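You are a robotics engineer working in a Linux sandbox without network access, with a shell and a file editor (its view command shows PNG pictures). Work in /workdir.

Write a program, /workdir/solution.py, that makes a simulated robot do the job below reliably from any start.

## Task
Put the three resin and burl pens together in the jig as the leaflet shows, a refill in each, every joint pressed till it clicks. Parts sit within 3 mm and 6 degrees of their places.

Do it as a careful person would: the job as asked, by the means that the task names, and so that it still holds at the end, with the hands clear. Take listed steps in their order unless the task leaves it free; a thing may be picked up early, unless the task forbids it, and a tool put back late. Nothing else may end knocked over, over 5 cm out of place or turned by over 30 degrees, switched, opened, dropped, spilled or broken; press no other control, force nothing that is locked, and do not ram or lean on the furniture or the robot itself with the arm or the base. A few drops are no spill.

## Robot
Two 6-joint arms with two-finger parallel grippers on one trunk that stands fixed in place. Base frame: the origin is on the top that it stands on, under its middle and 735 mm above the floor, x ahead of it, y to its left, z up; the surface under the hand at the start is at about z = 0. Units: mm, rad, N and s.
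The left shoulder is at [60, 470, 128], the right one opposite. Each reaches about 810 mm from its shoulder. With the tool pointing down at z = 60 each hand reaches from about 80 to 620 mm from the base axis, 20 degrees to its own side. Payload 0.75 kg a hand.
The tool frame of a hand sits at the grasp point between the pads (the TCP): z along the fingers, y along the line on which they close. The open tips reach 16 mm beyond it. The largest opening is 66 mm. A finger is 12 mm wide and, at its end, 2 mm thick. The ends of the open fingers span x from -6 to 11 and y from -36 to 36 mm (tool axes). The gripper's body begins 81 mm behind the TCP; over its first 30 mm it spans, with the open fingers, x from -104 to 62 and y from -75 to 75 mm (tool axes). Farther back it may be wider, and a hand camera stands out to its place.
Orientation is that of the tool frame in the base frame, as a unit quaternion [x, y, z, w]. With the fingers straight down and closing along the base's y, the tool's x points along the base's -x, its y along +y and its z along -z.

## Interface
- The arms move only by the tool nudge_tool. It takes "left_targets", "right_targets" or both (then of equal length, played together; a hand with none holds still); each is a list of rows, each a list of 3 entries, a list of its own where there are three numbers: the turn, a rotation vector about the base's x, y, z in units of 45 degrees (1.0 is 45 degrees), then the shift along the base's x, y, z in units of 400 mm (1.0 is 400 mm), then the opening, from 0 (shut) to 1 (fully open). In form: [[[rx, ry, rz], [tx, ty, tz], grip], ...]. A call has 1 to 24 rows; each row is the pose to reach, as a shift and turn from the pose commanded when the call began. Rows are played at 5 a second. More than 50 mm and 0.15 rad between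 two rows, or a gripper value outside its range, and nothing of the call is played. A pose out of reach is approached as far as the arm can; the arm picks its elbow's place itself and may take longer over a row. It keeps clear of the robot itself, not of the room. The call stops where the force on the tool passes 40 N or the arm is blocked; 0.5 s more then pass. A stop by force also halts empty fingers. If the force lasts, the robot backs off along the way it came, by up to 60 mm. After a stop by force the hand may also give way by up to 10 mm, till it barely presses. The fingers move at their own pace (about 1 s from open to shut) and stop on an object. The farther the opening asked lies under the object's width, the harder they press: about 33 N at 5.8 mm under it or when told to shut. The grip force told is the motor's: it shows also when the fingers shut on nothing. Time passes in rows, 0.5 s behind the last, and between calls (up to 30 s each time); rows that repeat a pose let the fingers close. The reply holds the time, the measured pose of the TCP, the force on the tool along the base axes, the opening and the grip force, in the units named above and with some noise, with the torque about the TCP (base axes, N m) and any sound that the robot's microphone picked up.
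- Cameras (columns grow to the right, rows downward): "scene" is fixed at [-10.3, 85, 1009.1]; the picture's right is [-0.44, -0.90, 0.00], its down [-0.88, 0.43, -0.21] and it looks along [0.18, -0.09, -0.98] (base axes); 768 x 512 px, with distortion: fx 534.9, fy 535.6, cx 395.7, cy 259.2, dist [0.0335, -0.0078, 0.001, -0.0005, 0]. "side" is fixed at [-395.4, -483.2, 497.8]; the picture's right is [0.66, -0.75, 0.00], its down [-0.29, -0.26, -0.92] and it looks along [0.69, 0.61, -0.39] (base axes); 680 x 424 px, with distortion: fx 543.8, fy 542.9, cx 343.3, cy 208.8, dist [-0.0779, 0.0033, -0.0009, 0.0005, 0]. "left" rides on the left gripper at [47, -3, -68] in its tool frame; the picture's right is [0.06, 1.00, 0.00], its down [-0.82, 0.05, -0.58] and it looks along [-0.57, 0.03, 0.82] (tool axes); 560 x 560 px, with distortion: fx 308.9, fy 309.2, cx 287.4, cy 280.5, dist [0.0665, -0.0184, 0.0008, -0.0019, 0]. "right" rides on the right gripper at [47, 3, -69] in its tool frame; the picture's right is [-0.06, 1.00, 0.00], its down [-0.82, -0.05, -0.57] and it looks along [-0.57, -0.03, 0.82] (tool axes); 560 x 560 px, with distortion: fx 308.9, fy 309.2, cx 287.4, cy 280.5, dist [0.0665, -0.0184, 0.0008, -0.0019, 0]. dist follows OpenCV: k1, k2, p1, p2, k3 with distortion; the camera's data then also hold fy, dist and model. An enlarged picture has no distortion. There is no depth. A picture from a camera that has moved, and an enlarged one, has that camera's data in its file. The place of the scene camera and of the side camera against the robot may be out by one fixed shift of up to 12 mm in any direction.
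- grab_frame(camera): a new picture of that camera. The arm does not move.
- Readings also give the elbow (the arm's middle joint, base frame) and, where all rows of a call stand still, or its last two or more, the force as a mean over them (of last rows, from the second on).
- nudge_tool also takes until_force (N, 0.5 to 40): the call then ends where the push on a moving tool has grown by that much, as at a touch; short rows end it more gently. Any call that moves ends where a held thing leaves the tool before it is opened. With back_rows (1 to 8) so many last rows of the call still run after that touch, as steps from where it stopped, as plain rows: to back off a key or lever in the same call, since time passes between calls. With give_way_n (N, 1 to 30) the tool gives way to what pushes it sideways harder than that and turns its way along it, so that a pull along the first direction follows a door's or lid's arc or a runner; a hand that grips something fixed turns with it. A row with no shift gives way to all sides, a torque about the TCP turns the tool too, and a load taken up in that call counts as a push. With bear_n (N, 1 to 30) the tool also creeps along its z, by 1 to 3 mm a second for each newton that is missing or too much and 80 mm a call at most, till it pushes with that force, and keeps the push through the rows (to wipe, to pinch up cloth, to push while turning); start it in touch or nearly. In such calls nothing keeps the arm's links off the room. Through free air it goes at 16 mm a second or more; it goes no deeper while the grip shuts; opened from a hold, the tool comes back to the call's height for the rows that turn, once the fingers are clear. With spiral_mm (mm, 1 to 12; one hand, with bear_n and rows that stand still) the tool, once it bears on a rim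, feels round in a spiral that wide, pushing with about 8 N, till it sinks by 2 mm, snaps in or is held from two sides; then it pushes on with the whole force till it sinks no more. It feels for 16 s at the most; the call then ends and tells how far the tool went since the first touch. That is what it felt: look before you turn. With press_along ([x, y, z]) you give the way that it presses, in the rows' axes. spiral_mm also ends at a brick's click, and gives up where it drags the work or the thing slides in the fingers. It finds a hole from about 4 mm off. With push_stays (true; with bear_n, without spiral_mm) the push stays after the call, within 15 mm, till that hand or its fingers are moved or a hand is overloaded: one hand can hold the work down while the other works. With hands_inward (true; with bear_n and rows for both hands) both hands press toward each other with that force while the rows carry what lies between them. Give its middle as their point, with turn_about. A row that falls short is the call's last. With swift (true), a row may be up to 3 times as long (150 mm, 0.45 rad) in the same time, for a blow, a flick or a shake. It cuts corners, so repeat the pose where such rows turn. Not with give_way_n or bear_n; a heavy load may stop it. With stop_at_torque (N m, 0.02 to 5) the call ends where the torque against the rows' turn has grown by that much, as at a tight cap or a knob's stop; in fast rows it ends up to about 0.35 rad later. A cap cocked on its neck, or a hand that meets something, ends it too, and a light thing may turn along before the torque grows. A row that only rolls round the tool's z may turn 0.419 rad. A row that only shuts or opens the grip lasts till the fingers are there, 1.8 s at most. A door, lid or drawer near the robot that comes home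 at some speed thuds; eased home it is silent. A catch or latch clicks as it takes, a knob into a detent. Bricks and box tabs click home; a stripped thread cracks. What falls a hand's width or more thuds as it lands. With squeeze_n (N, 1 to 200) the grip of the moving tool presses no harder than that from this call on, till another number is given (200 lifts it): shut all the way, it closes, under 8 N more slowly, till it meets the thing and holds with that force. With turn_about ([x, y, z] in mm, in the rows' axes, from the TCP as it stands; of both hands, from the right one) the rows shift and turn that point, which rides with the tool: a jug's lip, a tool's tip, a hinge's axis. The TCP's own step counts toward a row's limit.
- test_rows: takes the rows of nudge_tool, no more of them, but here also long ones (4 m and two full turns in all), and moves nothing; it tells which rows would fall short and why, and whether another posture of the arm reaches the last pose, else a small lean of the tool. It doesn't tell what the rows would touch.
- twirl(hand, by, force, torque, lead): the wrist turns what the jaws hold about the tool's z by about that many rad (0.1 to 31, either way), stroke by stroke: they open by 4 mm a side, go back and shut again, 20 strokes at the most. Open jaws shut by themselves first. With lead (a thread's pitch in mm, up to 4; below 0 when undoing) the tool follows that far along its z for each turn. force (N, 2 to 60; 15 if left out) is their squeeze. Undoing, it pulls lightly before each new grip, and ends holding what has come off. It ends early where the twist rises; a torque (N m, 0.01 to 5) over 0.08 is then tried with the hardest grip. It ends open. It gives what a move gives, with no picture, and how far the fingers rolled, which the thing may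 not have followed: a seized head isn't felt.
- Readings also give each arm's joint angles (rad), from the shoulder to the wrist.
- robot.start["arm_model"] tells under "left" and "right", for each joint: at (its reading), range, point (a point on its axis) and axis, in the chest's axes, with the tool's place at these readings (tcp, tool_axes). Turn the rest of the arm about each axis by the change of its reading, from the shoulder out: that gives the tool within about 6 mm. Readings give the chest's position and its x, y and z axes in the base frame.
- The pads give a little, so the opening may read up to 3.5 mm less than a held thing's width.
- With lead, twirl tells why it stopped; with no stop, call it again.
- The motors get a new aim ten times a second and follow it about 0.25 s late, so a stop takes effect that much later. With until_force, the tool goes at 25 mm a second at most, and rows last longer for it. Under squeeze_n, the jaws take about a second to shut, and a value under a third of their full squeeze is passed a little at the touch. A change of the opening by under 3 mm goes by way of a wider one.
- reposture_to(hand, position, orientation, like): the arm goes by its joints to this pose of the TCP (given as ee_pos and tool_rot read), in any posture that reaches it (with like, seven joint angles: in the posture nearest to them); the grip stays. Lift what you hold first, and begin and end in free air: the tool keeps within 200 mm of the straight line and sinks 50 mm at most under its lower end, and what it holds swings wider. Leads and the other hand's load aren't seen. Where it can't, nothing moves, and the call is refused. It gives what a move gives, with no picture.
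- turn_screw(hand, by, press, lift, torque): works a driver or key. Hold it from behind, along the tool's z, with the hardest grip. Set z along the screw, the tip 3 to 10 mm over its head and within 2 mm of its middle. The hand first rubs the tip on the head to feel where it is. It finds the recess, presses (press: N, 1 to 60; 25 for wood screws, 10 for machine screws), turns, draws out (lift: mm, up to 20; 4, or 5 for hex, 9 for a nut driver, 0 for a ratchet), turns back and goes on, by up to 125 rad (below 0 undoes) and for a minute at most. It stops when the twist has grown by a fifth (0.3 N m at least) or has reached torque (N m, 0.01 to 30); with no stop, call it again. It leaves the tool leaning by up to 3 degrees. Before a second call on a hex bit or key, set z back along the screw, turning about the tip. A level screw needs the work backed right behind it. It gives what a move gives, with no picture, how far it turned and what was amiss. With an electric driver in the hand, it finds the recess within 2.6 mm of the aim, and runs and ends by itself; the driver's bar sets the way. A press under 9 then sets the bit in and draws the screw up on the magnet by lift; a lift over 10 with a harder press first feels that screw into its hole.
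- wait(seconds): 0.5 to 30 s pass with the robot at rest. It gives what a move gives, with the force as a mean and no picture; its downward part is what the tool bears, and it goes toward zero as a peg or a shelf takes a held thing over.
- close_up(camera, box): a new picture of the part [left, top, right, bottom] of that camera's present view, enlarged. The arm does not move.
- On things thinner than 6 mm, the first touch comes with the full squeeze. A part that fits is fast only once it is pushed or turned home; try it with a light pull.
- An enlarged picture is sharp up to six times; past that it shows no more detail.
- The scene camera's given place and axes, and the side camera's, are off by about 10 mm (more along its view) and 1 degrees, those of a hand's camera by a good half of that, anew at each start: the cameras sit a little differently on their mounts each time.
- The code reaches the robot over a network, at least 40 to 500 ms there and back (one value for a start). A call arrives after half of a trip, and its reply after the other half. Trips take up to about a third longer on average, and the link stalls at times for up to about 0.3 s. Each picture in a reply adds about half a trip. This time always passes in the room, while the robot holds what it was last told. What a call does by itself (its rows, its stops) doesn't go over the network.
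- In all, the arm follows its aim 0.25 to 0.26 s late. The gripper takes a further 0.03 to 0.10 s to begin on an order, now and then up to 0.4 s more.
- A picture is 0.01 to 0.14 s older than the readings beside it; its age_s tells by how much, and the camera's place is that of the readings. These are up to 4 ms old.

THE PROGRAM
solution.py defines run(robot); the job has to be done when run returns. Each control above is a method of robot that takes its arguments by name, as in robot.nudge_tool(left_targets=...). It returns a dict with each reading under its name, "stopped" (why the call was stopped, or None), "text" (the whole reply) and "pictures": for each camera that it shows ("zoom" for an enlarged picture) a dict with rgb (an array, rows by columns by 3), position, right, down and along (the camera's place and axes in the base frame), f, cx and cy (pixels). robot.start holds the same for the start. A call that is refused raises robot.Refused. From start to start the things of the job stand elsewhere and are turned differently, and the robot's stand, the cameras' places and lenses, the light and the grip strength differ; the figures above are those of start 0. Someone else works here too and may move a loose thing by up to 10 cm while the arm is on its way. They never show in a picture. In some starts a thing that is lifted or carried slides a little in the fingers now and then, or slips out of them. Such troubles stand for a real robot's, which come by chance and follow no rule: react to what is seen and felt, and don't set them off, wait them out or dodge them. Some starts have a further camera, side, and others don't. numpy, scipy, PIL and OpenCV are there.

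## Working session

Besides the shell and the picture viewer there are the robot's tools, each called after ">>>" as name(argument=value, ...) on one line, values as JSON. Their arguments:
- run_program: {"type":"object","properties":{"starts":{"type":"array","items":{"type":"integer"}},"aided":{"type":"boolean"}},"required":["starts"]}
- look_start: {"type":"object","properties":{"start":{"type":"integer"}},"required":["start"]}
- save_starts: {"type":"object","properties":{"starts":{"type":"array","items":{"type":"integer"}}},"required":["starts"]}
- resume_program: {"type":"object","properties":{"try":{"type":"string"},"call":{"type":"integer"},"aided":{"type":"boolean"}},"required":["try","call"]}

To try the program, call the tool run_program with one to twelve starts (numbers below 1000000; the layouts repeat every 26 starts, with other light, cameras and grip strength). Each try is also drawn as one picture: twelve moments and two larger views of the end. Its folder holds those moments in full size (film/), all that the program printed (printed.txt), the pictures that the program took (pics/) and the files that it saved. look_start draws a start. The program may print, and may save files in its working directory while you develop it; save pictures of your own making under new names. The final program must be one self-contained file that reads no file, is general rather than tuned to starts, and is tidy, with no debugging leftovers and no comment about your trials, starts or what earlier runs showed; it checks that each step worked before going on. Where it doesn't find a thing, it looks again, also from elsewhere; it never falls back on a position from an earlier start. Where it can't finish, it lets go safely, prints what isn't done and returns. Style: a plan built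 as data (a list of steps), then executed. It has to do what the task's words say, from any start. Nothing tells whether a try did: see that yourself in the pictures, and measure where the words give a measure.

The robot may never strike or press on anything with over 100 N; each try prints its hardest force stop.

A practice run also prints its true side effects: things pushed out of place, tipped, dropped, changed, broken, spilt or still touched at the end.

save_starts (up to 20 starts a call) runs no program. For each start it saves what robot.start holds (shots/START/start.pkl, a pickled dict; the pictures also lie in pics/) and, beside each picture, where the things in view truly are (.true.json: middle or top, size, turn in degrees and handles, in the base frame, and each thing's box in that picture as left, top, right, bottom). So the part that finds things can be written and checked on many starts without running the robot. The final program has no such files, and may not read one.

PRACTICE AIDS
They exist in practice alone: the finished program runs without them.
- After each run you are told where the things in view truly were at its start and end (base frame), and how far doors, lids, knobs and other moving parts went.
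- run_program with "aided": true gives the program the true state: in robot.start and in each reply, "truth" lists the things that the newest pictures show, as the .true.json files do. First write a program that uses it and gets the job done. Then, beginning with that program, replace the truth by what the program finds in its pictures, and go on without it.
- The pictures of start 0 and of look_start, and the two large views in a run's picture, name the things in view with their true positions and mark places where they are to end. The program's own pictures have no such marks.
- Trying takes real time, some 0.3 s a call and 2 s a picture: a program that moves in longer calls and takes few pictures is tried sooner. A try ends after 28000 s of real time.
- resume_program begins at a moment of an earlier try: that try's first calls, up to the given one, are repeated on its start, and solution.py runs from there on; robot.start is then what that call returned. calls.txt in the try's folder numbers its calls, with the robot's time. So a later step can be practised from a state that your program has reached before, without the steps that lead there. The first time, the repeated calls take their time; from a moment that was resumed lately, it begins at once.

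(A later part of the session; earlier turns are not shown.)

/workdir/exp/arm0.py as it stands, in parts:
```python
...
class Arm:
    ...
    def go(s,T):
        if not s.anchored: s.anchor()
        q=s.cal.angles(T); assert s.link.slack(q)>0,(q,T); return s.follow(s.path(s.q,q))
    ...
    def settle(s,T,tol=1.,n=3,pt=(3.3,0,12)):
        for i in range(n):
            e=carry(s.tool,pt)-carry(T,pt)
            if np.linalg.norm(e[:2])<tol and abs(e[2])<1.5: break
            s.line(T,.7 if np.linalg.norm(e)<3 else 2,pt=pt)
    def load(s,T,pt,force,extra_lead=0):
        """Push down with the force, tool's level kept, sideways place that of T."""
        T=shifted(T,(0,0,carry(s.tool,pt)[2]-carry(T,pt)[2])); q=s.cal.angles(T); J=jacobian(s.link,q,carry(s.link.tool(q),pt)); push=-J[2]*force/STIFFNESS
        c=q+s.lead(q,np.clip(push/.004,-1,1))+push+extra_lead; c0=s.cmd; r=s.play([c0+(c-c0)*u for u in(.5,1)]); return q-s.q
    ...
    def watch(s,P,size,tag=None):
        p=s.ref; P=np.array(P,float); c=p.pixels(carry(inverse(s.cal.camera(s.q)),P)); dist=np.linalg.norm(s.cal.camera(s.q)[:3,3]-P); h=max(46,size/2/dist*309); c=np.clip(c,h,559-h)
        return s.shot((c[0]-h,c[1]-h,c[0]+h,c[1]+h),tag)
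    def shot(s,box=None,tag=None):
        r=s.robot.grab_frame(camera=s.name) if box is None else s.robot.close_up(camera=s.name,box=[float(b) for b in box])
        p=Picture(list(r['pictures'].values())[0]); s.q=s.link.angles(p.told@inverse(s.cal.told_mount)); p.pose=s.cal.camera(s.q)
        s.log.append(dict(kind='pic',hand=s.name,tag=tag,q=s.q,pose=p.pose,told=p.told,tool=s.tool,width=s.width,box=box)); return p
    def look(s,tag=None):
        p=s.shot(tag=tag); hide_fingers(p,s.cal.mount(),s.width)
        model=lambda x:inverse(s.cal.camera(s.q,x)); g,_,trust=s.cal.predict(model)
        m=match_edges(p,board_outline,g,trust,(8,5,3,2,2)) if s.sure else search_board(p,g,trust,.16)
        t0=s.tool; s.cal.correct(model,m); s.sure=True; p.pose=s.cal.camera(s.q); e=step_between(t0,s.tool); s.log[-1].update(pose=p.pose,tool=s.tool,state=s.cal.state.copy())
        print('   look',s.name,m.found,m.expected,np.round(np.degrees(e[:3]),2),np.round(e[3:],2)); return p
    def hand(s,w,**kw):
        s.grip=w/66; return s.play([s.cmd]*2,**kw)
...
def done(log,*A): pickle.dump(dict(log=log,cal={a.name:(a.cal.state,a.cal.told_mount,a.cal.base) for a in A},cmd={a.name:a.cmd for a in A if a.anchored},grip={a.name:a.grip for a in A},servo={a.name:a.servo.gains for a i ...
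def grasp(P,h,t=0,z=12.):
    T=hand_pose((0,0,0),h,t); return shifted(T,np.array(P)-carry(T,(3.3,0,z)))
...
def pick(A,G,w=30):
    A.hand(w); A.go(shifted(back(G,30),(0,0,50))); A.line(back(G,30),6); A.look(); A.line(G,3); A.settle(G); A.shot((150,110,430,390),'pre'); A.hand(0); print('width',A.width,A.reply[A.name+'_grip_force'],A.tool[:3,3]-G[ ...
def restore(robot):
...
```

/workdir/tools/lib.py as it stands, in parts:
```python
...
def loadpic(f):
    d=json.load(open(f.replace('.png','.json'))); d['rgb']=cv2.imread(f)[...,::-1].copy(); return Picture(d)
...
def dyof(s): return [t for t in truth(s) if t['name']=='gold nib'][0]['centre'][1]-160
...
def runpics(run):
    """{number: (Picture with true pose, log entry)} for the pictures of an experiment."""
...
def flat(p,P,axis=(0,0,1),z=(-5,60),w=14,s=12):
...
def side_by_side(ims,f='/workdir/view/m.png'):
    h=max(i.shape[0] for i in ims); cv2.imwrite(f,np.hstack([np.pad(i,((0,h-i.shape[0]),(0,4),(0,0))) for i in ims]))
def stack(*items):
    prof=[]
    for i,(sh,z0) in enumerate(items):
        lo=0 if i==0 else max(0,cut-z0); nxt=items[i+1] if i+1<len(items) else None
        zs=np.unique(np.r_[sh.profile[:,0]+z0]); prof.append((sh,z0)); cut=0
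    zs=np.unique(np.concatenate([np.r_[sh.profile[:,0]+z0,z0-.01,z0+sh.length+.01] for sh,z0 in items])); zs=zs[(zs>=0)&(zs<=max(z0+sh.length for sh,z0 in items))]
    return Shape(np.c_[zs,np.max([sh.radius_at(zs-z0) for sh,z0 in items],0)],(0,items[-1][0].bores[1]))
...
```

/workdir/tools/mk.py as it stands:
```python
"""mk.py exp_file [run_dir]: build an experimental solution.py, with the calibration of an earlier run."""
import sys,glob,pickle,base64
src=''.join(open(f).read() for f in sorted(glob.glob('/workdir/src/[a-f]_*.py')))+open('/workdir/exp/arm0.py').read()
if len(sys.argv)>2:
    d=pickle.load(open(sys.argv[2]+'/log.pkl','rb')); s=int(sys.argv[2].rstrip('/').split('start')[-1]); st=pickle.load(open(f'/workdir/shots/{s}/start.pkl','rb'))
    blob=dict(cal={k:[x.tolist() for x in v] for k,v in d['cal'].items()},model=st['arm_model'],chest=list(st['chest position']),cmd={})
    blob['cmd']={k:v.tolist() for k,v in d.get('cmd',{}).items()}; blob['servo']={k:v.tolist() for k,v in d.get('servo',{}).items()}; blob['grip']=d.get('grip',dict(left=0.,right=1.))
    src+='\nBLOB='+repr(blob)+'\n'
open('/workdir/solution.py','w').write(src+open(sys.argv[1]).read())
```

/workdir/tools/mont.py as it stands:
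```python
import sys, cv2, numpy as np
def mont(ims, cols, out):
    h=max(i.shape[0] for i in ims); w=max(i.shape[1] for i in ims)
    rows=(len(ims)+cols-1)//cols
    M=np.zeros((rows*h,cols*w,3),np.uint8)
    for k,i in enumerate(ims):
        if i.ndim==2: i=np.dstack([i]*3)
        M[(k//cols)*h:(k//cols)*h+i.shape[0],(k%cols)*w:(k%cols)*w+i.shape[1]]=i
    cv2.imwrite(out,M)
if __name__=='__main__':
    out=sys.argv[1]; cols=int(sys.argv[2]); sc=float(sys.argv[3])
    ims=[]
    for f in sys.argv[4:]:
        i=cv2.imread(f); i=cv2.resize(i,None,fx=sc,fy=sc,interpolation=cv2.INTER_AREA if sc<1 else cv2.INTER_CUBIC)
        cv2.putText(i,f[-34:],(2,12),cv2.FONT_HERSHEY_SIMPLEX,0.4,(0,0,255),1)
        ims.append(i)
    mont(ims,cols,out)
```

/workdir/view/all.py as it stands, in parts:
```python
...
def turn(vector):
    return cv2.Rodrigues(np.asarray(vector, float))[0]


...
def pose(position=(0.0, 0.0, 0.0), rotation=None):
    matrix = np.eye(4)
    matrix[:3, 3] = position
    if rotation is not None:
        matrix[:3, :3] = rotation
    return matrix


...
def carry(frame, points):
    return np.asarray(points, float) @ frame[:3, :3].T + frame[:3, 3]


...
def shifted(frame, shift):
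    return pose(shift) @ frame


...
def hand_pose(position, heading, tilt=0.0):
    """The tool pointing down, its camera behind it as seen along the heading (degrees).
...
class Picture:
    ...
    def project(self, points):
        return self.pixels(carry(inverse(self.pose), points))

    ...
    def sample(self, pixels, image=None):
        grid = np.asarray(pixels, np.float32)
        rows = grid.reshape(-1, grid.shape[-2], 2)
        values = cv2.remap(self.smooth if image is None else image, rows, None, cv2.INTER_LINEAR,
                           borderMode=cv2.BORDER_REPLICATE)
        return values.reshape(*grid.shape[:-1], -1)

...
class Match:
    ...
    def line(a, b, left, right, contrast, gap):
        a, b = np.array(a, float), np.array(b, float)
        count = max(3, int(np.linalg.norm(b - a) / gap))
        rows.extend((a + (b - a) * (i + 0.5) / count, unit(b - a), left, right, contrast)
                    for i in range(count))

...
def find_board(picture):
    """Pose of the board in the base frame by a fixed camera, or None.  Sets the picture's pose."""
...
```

View /workdir/view/m.png

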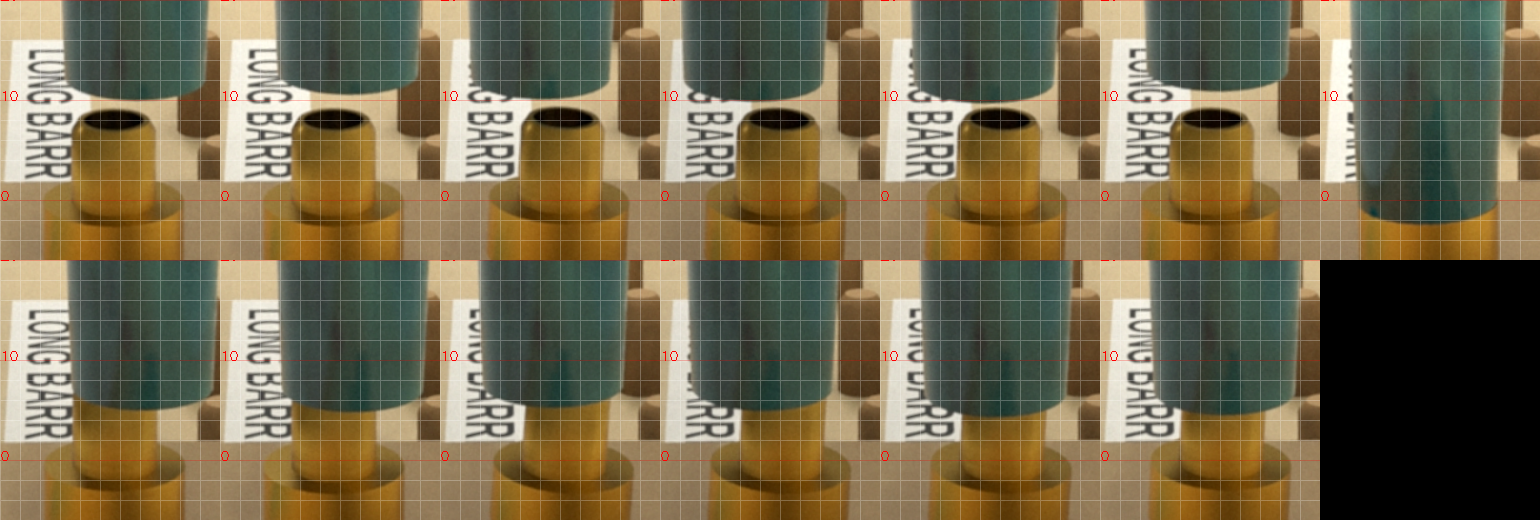

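```bash
cd /workdir && cat > exp/e11.py <<'EOF'
def run(robot):
    np.set_printoptions(suppress=True,linewidth=250,precision=1); Arm.verbose=False
    log,L,R=restore(robot); pt=(3.3,0,54)
    try:
        L.go(grasp((-10,80,170),0)); L.go(grasp((-25,50,140),0)); L.line(grasp((-19,62,122),0)); snapped=False
        for off in(3.6,2.9,2.3,1.7,1.1,0):
            T=grasp((-19+off,62,115),0); L.line(T,1.5,pt=pt); L.settle(T,.4,4,pt); print('OFF',off,carry(L.tool,pt))
            L.line(shifted(T,(0,0,-5)),.8,learn=False,relax=False,pt=pt); I=np.zeros(6)
            for f in(4,8,12,15,18):
                e=L.load(T,pt,f,I); I+=.3*e; print('  LOAD',f,carry(L.tool,pt),L.force,e*1e3,L.width)
                if 'snap' in L.reply['text']: snapped=True; break
                if f==4: R.watch((-19,62,70),30,'down')
            R.watch((-19,62,70),30,'loaded'); L.load(T,pt,0)
            if snapped: break
            L.line(shifted(T,(0,0,5)),2,pt=pt)
        T=grasp((-19,62,103),0); L.line(shifted(T,(0,0,6)),1,learn=False,pt=pt); print('pull',carry(L.tool,pt),L.force); R.watch((-19,62,70),30,'pulled'); L.line(T,1,learn=False,pt=pt)
        for x in(6,12,18,26):
            L.line(T@pose((0,0,54))@pose(rotation=turn((0,-x/70,0)))@pose((0,0,-54)) if 0 else shifted(T,(x,0,0)),1,learn=False,pt=pt); print('side',x,carry(L.tool,(3.3,0,12)),carry(L.tool,pt),L.force,L.width); R.watch((-19,62,70),30,'bent')
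        L.line(T,1,learn=False,pt=pt); L.settle(T,.6); L.hand(28); R.watch((-19,62,70),30,'back')
    finally: done(log,L,R)
EOF
python3 tools/mk.py exp/e11.py runs/008_start0
```

```text
(no output)
```

>>> resume_program(try="008_start0", call=80)

```text
start 0: the program ran to its end; ended at 185 s after 50 calls; force stops 0; side effects: none; picture: runs/014_start0/film.png
truly, at the start (base frame, mm): gold nib middle [217.0, 185.0, 41.0], turned -90.0 degrees; ink refill middle [363.0, -136.0, 71.0], turned -90.0 degrees; silver nib middle [217.0, 237.0, 41.0], turned -90.0 degrees; ink refill middle [364.0, -188.0, 71.0], turned -90.0 degrees; black nib middle [217.0, 289.0, 41.0], turned -90.0 degrees; ink refill middle [364.0, -239.0, 71.0], turned -90.0 degrees; long teal barrel middle [118.0, 171.0, 29.0], turned -33.0 degrees; gold band middle [363.0, 289.0, 38.0], turned -90.0 degrees; short teal barrel middle [410.0, -177.0, 39.0], turned 100.0 degrees; gold clip cap middle [215.0, -187.0, 46.0], turned -90.0 degrees; long red barrel middle [422.0, 290.0, 47.0], turned 25.0 degrees; silver band middle [363.0, 185.0, 38.0], turned -90.0 degrees; short red barrel middle [279.0, -313.0, 21.0], turned 137.0 degrees; silver clip cap middle [215.0, -239.0, 46.0], turned -90.0 degrees; long purple barrel middle [167.0, 58.0, 29.0], turned -35.0 degrees; black band middle [363.0, 237.0, 38.0], turned -90.0 degrees
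truly, at the end (base frame, mm): gold nib middle [274.0, 87.0, 49.0], turned -87.0 degrees; ink refill middle [362.0, -136.0, 71.0], turned -90.0 degrees; silver nib middle [217.0, 237.0, 41.0], turned -90.0 degrees; ink refill middle [364.0, -188.0, 71.0], turned -90.0 degrees; black nib middle [217.0, 289.0, 41.0], turned -90.0 degrees; ink refill middle [364.0, -239.0, 71.0], turned -90.0 degrees; long teal barrel middle [277.0, 88.0, 92.0], turned -21.0 degrees; gold band middle [363.0, 289.0, 38.0], turned -90.0 degrees; short teal barrel middle [410.0, -177.0, 39.0], turned 100.0 degrees; gold clip cap middle [215.0, -187.0, 46.0], turned -90.0 degrees; long red barrel middle [422.0, 290.0, 47.0], turned 25.0 degrees; silver band middle [363.0, 185.0, 38.0], turned -90.0 degrees; short red barrel middle [279.0, -313.0, 21.0], turned 137.0 degrees; silver clip cap middle [215.0, -239.0, 46.0], turned -90.0 degrees; long purple barrel middle [167.0, 58.0, 29.0], turned -35.0 degrees; black band middle [363.0, 237.0, 38.0], turned -90.0 degrees
   anchor [-0.5  0.4 -0.6 -1.   0.2 -0.5] []
OFF 3.6 [-15.4  61.9  73.3]
  LOAD 4 [-15.6  61.2  68.7] [ 0.3 -2.7  9.4] [ 0.2 -3.1  4.   1.9 -2.2  1. ] 14.0
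  LOAD 8 [-16.6  61.5  68.4] [ 1.4 -2.4 12.7] [ 0.7 -2.7  3.   3.8 -3.7  1.5] 14.0
  LOAD 12 [-16.2  62.   68.1] [ 2.7 -2.5 15. ] [ 0.6 -2.   1.8  1.9 -3.2  1.3] 14.0
  LOAD 15 [-14.   62.6  66.9] [ 2.  -3.1 16.7] [-2.3 -3.4  1.2 -2.2 -0.2  2.5] 14.0
  LOAD 18 [-13.2  62.6  63. ] [ 4.2 -5.7 15.7] [-4.9 -5.5 -5.4 -0.2 10.6  2. ] 14.0
OFF 2.9 [-14.7  63.5  73.4]
  LOAD 4 [-13.7  63.1  66. ] [1.5 1.3 3.2] [-4.7 -3.9 -2.9 -2.2  5.5  0.2] 13.7
  LOAD 8 [-13.4  62.9  64.1] [1.3 0.8 6.6] [-4.6 -4.3  0.  -3.2  3.   3.1] 13.7
  LOAD 12 [-13.4  62.6  62.8] [ 4. -5. 14.] [-4.3 -4.   1.6 -3.2  2.1  3.6] 13.7
  LOAD 15 [-13.7  62.9  61.2] [ 2.1 -1.2 13.2] [-4.6 -5.4  2.4 -2.1 -0.4  3.2] 13.7
   ! ['heard: snap']
  LOAD 18 [-14.1  62.6  60.4] [ 3.2 -3.2 15. ] [-3.4 -1.7  0.  -2.2  2.2  4.5] 13.7
pull [-14.2  62.6  67.8] [ 3.4 -1.5 -0.4]
side 6 [-13.4  62.1 103.1] [-13.5  62.2  61.1] [ 0.4 -0.8 -1. ] 13.7
side 12 [-11.2  61.6 102.7] [-11.5  61.8  60.7] [-2.9  2.2 -2.5] 13.7
side 18 [ -9.   60.5 102.4] [-9.6 60.8 60.4] [-4.3  2.8 -1. ] 13.7
side 26 [ -2.8  59.  102.7] [-3.4 59.3 60.7] [-3.9 -0.2  0. ] 13.7
[array([[-116.3,  -24.4,  -23.3,  -63.5, -108.5, -480.8],
       [  -3.3,   -0.8,    1.3,   -1.1,    0.9,   -3.1],
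       [   4.9,   11.5,    6.3,    2.4,    3.1,    4.6]]), array([[-116.3,  -18.9,  -22. ,  -64.1, -111.1, -480.8],
       [   0. ,    0. ,    0. ,    0. ,    0. ,    0. ],
       [   4.5,   10. ,    5.5,    2.5,    3. ,    4.5]])]
```

```bash
cd /workdir/tools; python3 - <<'EOF'
from lib import *
A=runpics('014_start0'); ims=[flat(p,(-17,62,62),z=(-13,18),w=15,s=10) for n,(p,e) in sorted(A.items())]; print(len(ims))
cv2.imwrite('../view/m.png',np.vstack([np.hstack(ims[:5]),np.hstack(ims[5:])]))
EOF
```

```text
10
```

View /workdir/view/m.png

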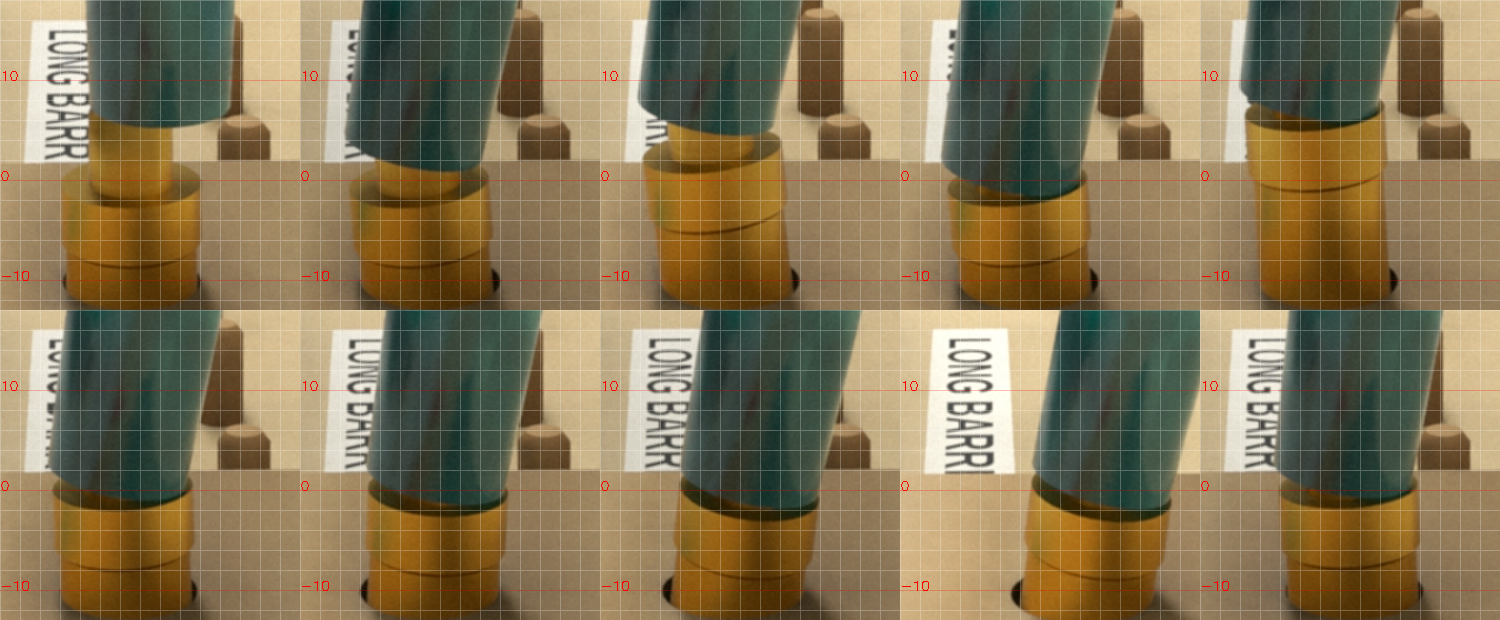

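```bash
cd /workdir && tail -1 runs/013_start0/calls.txt && cat > exp/e12.py <<'EOF'
def run(robot):
    np.set_printoptions(suppress=True,linewidth=250,precision=1)
    log,L,R=restore(robot); pt=(3.3,0,54)
    try:
        T=grasp((-19,62,102.7),0); L.settle(T,.4); L.hand(28); L.line(shifted(T,(0,0,50)),5); R.watch((-19,62,90),90,'left'); L.shot((150,90,430,370),'left')
        L.go(hand_pose((-19,250,230),0)); L.go(hand_pose((-40,200,190),-90,45))
        R.go(hand_pose((-19,-100,210),70,30)); R.go(hand_pose((-73,-340,190),70,30)); R.go(hand_pose((-73,-320,90),90,45)); R.look(); R.watch((-73,-264,50),60,'cap')
        R.go(hand_pose((-73,-340,150),40,30)); R.go(hand_pose((-70,-338,60),0,45)); R.look(); R.watch((-11,-338,21),60,'short')
        R.go(hand_pose((-73,-300,170),0,20))
        G=pick(R,grasp((-75,-212,64),0,0,13),28); R.line(shifted(G,(0,0,30)),2); R.line(shifted(G,(0,0,100)),6); R.go(grasp((-60,20,190),0,0)); R.look(); R.shot((170,130,410,370),'held'); L.look(); L.watch((-60,20,172),60,'cap')
    finally: done(log,L,R)
EOF
python3 tools/mk.py exp/e12.py runs/013_start0
```

```text
142 205.3 s nudge_tool
```

>>> resume_program(try="013_start0", call=142)

```text
start 0: the program crashed; ended at 260 s after 29 calls; force stops 0; side effects: pn cap teal is still touched; picture: runs/015_start0/film.png
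truly, at the start (base frame, mm): gold nib middle [217.0, 185.0, 41.0], turned -90.0 degrees; ink refill middle [363.0, -136.0, 71.0], turned -90.0 degrees; silver nib middle [217.0, 237.0, 41.0], turned -90.0 degrees; ink refill middle [364.0, -188.0, 71.0], turned -90.0 degrees; black nib middle [217.0, 289.0, 41.0], turned -90.0 degrees; ink refill middle [364.0, -239.0, 71.0], turned -90.0 degrees; long teal barrel middle [118.0, 171.0, 29.0], turned -33.0 degrees; gold band middle [363.0, 289.0, 38.0], turned -90.0 degrees; short teal barrel middle [410.0, -177.0, 39.0], turned 100.0 degrees; gold clip cap middle [215.0, -187.0, 46.0], turned -90.0 degrees; long red barrel middle [422.0, 290.0, 47.0], turned 25.0 degrees; silver band middle [363.0, 185.0, 38.0], turned -90.0 degrees; short red barrel middle [279.0, -313.0, 21.0], turned 137.0 degrees; silver clip cap middle [215.0, -239.0, 46.0], turned -90.0 degrees; long purple barrel middle [167.0, 58.0, 29.0], turned -35.0 degrees; black band middle [363.0, 237.0, 38.0], turned -90.0 degrees
truly, at the end (base frame, mm): gold nib middle [272.0, 86.0, 49.0], turned -90.0 degrees; ink refill middle [363.0, -136.0, 71.0], turned -90.0 degrees; silver nib middle [217.0, 237.0, 41.0], turned -90.0 degrees; ink refill middle [364.0, -188.0, 71.0], turned -90.0 degrees; black nib middle [217.0, 289.0, 41.0], turned -90.0 degrees; ink refill middle [364.0, -239.0, 71.0], turned -90.0 degrees; long teal barrel middle [272.0, 86.0, 91.0], turned -27.0 degrees; gold band middle [363.0, 289.0, 38.0], turned -90.0 degrees; short teal barrel middle [410.0, -177.0, 39.0], turned 100.0 degrees; gold clip cap middle [215.0, -187.0, 146.0], turned -90.0 degrees; long red barrel middle [422.0, 290.0, 47.0], turned 25.0 degrees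; silver band middle [363.0, 185.0, 38.0], turned -90.0 degrees; short red barrel middle [279.0, -313.0, 21.0], turned 137.0 degrees; silver clip cap middle [215.0, -239.0, 46.0], turned -90.0 degrees; long purple barrel middle [167.0, 58.0, 29.0], turned -35.0 degrees; black band middle [363.0, 237.0, 38.0], turned -90.0 degrees
-3.9 -5.3 -2.9  0.6  6.4] [0.  0.7 2.6]
   mv 6 d [ -267.   337.   303.   629.  -169. -1168.] err [-2.   5.8  1.6 -1.9  5.9 -3. ] [-1.7 -0.3 -1.4]
   look right 324 390 [ 0.  -0.  -0.1] [-0.3 -0.2 -1. ]
   mv 12 d [  661.  -368.  -150. -1132.   -86.  2240.] err [ 0.7 -2.9  1.4 -5.3 -0.8  2.7] [ 0.4 -0.6  0.3]
   mv 10 d [ 596.  512.  184. -917.   78. 1994.] err [ 1.3 -1.1  1.5  5.4 -1.4 -0.9] [-0.9 -0.6 -0.7]
   look right 31 53 [-0.1  0.  -0.1] [ 0.7  0.9 -0.5]
   mv 6 d [-322. -157. -499.  702.  278. -979.] err [ 0.7  0.4 -1.   2.7 -1.4 -0.4] [-0.4  0.8  0.1]
   mv 4 d [ -93.  370. -335.  339.   91. -190.] err [-1.5 -4.3  4.  -0.5 -3.  -5.4] [ 0.2 -0.8  0.2]
   mv 9 d [   2.   60.  109.    1. -166.    5.] err [-1.2 -2.8  1.1 -0.5 -1.7  2. ] [ 0.5 -0.1  0.6]
   look right 180 203 [-0.   0.1  0.2] [0.1 0.4 0.2]
   mv 11 d [   1.   48.   56.   -2. -102.   -5.] err [-1.  -3.6 -1.   1.6  3.2 -4.4] [-0.  -0.1  1.4]
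width 12.9 33.4 [0.2 0.2 1.5]
   mv 15 d [ -0. -46. -56.  -0. 102.   0.] err [ 0.   4.9 -4.8  0.1  3.  -0.3] [ 0.4  0.7 -0.3]
   mv 12 d [  -0.  -74. -162.   -0.  232.    1.] err [-1.9  1.7 -1.1  2.3  2.7 -2.8] [ 0.  -0.3 -0.2]
[array([[-116.3,  -32.3,  -19.4,  -62.4,  -79. , -480.8],
       [   0.7,    2. ,   -1.3,   -1. ,    1.9,   -3. ],
       [   3.8,    8.3,    6. ,    2.3,    2.4,    5.1]]), array([[-116.3,  -24.8,  -23.5,  -89.9,  -45.8, -480.8],
       [  -0.5,    0. ,   -0. ,    1.3,   -1.3,    1.9],
       [   5.7,    8. ,    6.8,    2.4,    3.7,    5. ]])]
Traceback (most recent call last):
  File "solution.py", line 710, in run
    G=pick(R,grasp((-75,-212,64),0,0,13),28); R.line(shifted(G,(0,0,30)),2); R.line(shifted(G,(0,0,100)),6); R.go(grasp((-60,20,190),0,0)); R.look(); R.shot((170,130,410,370),'held'); L.look(); L.watch((-60,20,172),60,'cap')
                                                                                                             ~~~~^^^^^^^^^^^^^^^^^^^^^^^^^
  File "solution.py", line 652, in go
    q=s.cal.angles(T); assert s.link.slack(q)>0,(q,T); return s.follow(s.path(s.q,q))
                              ^^^^^^^^^^^^^^^^^
AssertionError: (None, array([[ -1. ,   0. ,   0. , -56.7],
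       [  0. ,   1. ,   0. ,  20. ],
       [  0. ,   0. ,  -1. , 202. ],
       [  0. ,   0. ,   0. ,   1. ]]))
```

```bash
cd /workdir && tail -1 runs/015_start0/calls.txt && cat > exp/e13.py <<'EOF'
def run(robot):
    np.set_printoptions(suppress=True,linewidth=250,precision=1)
    log,L,R=restore(robot)
    try:
        R.go(grasp((-70,-30,150),0,0)); R.look(); R.shot((170,130,410,370),'held'); L.go(hand_pose((-110,130,170),-90,45)); L.go(hand_pose((-85,50,130),-80,45)); L.look(); L.watch((-70,-30,132),60,'cap')
        R.go(grasp((-70,-30,150),90,0)); L.watch((-70,-30,132),60,'cap')
    finally: done(log,L,R)
EOF
python3 tools/mk.py exp/e13.py runs/015_start0
```

```text
171 259.6 s nudge_tool
```

>>> resume_program(try="015_start0", call=171)

```text
start 0: the program ran to its end; ended at 274 s after 12 calls; force stops 0; side effects: pn cap teal is still touched; picture: runs/016_start0/film.png
truly, at the start (base frame, mm): gold nib middle [217.0, 185.0, 41.0], turned -90.0 degrees; ink refill middle [363.0, -136.0, 71.0], turned -90.0 degrees; silver nib middle [217.0, 237.0, 41.0], turned -90.0 degrees; ink refill middle [364.0, -188.0, 71.0], turned -90.0 degrees; black nib middle [217.0, 289.0, 41.0], turned -90.0 degrees; ink refill middle [364.0, -239.0, 71.0], turned -90.0 degrees; long teal barrel middle [118.0, 171.0, 29.0], turned -33.0 degrees; gold band middle [363.0, 289.0, 38.0], turned -90.0 degrees; short teal barrel middle [410.0, -177.0, 39.0], turned 100.0 degrees; gold clip cap middle [215.0, -187.0, 46.0], turned -90.0 degrees; long red barrel middle [422.0, 290.0, 47.0], turned 25.0 degrees; silver band middle [363.0, 185.0, 38.0], turned -90.0 degrees; short red barrel middle [279.0, -313.0, 21.0], turned 137.0 degrees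; silver clip cap middle [215.0, -239.0, 46.0], turned -90.0 degrees; long purple barrel middle [167.0, 58.0, 29.0], turned -35.0 degrees; black band middle [363.0, 237.0, 38.0], turned -90.0 degrees
truly, at the end (base frame, mm): gold nib middle [272.0, 86.0, 49.0], turned -90.0 degrees; ink refill middle [363.0, -136.0, 71.0], turned -90.0 degrees; silver nib middle [217.0, 237.0, 41.0], turned -90.0 degrees; ink refill middle [364.0, -188.0, 71.0], turned -90.0 degrees; black nib middle [217.0, 289.0, 41.0], turned -90.0 degrees; ink refill middle [364.0, -239.0, 71.0], turned -90.0 degrees; long teal barrel middle [272.0, 86.0, 91.0], turned -27.0 degrees; gold band middle [363.0, 289.0, 38.0], turned -90.0 degrees; short teal barrel middle [410.0, -177.0, 39.0], turned 100.0 degrees; gold clip cap middle [235.0, -9.0, 130.0], turned -3.0 degrees; long red barrel middle [422.0, 290.0, 47.0], turned 25.0 degrees; silver band middle [363.0, 185.0, 38.0], turned -90.0 degrees; short red barrel middle [279.0, -313.0, 21.0], turned 137.0 degrees; silver clip cap middle [215.0, -239.0, 46.0], turned -90.0 degrees; long purple barrel middle [167.0, 58.0, 29.0], turned -35.0 degrees; black band middle [363.0, 237.0, 38.0], turned -90.0 degrees
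   mv 6 d [ 169.  590. -758.   -4.  170.  173.] err [ 1.9 -7.5  6.6  0.7 -9.7  3.1] [-0.9  0.8  1.7]
   look right 247 343 [ 0.2 -0.   0. ] [-0.2  0.3  1.5]
   mv 4 d [-473.   28.   50.   95. -363. -359.] err [ 1.1  0.4  0.7  4.5  3.8 -5.8] [-0.2  0.9 -1. ]
   mv 3 d [-156.  320. -148.   87. -324. -264.] err [ 0.9 -0.4  0.5 -4.1  0.1  3.1] [0.1 0.1 0.1]
   look left 302 353 [-0.1  0.   0.1] [0.4 0.5 0.5]
   mv 15 d [    6.    10.   -14.     3.    10. -1567.] err [-28.1   3.8  -6.9  -7.    4.7  21.2] [14.6 -4.5  0.3]
[array([[-116.3,  -32.1,  -20.8,  -74.4, -103.4, -480.8],
       [  -0.1,    2. ,   -1.5,   -1.5,    0.4,   -1.5],
       [   4.1,    8.1,    6. ,    2.2,    2.6,    4.4]]), array([[-116.3,  -20.2,  -27.5,  -89.9,  -39.9, -480.8],
       [  -1.3,    0.2,   -0.1,    1.3,    1.7,   -3.9],
       [   5.3,    8.8,    7.1,    2.4,    4.3,    7.2]])]
```

```bash
cd /workdir/tools; python3 - <<'EOF'
from lib import *
A=runpics('015_start0'); B=runpics('016_start0'); print([(n,e['tag']) for n,(p,e) in sorted(A.items())],[(n,e['tag']) for n,(p,e) in sorted(B.items())])
a=[v for n,v in sorted(A.items()) if v[1]['box'] is not None]; b=[v for n,v in sorted(B.items()) if v[1]['box'] is not None]
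t=b[0][1]['tool']
ims=[flat(a[0][0],(-19,62,62),z=(-12,62),s=10),flat(a[2][0],(-73,-264,18),z=(0,60),w=16,s=10),flat(a[3][0],(-11,-338,0),z=(-5,50),s=10),flat(b[1][0],carry(t,(1.3,0,13))-(0,0,46),z=(0,60),w=16,s=10),flat(b[2][0],(-55,-34,132-28),z=(0,60),w=16,s=10)]
side_by_side(ims)
side_by_side([v[0].rgb[...,::-1] for v in(a[4],b[0],a[3])],'../view/a.png')
EOF
```

```text
[(180, 'left'), (181, 'left'), (189, None), (190, 'cap'), (194, None), (195, 'short'), (201, None), (203, 'pre')] [(213, None), (214, 'held'), (217, None), (218, 'cap'), (221, 'cap')]
```

View /workdir/view/m.png

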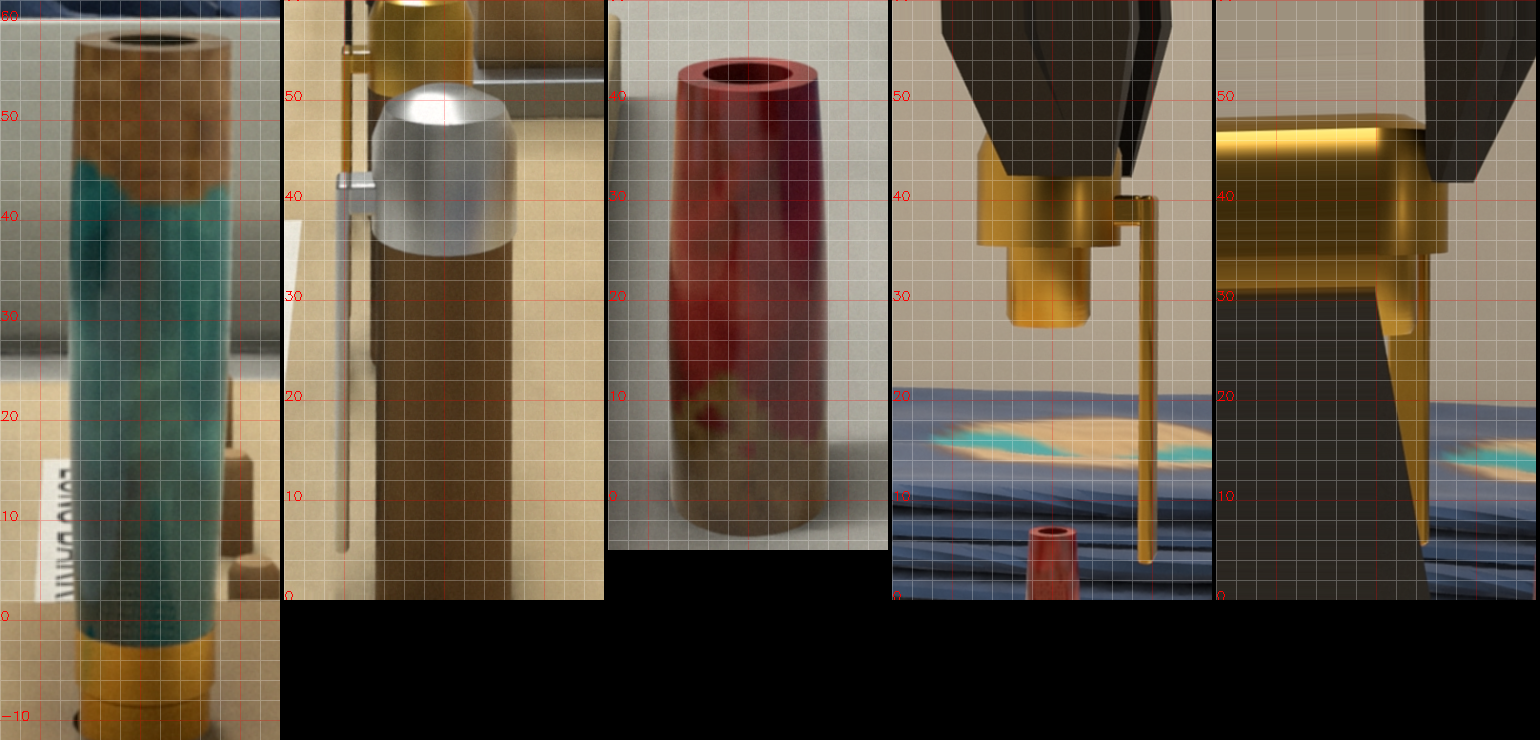

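View /workdir/view/a.png

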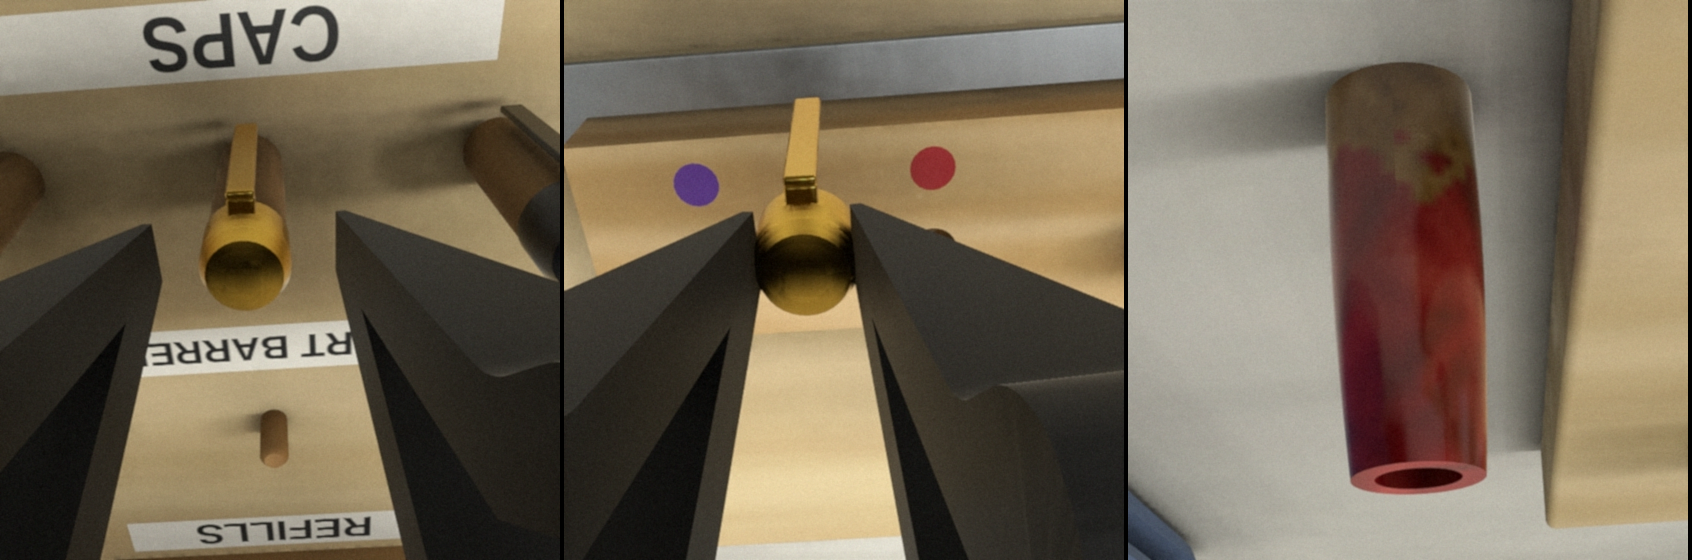

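```bash
cd /workdir/tools; python3 - <<'EOF'
from lib import *
ims=[]
for s in(0,3,7,10,13,16,22,24):
    p=loadpic(f'/workdir/shots/{s}/pics/000_scene.png'); b=find_board(p)
    x,y=np.meshgrid(np.arange(420,-320,-2.),np.arange(700,-700,-2.),indexing='ij')
    im=p.sample(p.project(np.stack([x,y,0*x],-1)),p.rgb)[...,::-1].copy()
    for k in range(-600,700,100): cv2.line(im,((700-k)//2,0),((700-k)//2,8),(0,0,255)); cv2.putText(im,str(k),((700-k)//2-10,20),0,.35,(0,0,255))
    for k in range(-300,420,100): cv2.line(im,(0,(420-k)//2),(8,(420-k)//2),(0,0,255)); cv2.putText(im,str(k),(10,(420-k)//2),0,.35,(0,0,255))
    cv2.putText(im,f'{s} dy{dyof(s)-25:.0f}',(560,360),0,.6,(0,0,255),2); ims.append(im)
cv2.imwrite('../view/m.png',np.vstack([np.hstack(ims[i:i+2]) for i in(0,2,4,6)]))
EOF
cd ..; python3 tools/mont.py view/a.png 3 0.8 runs/008_start0/pics/{002_left,008_left,096_left}.png
```

```text
(no output)
```

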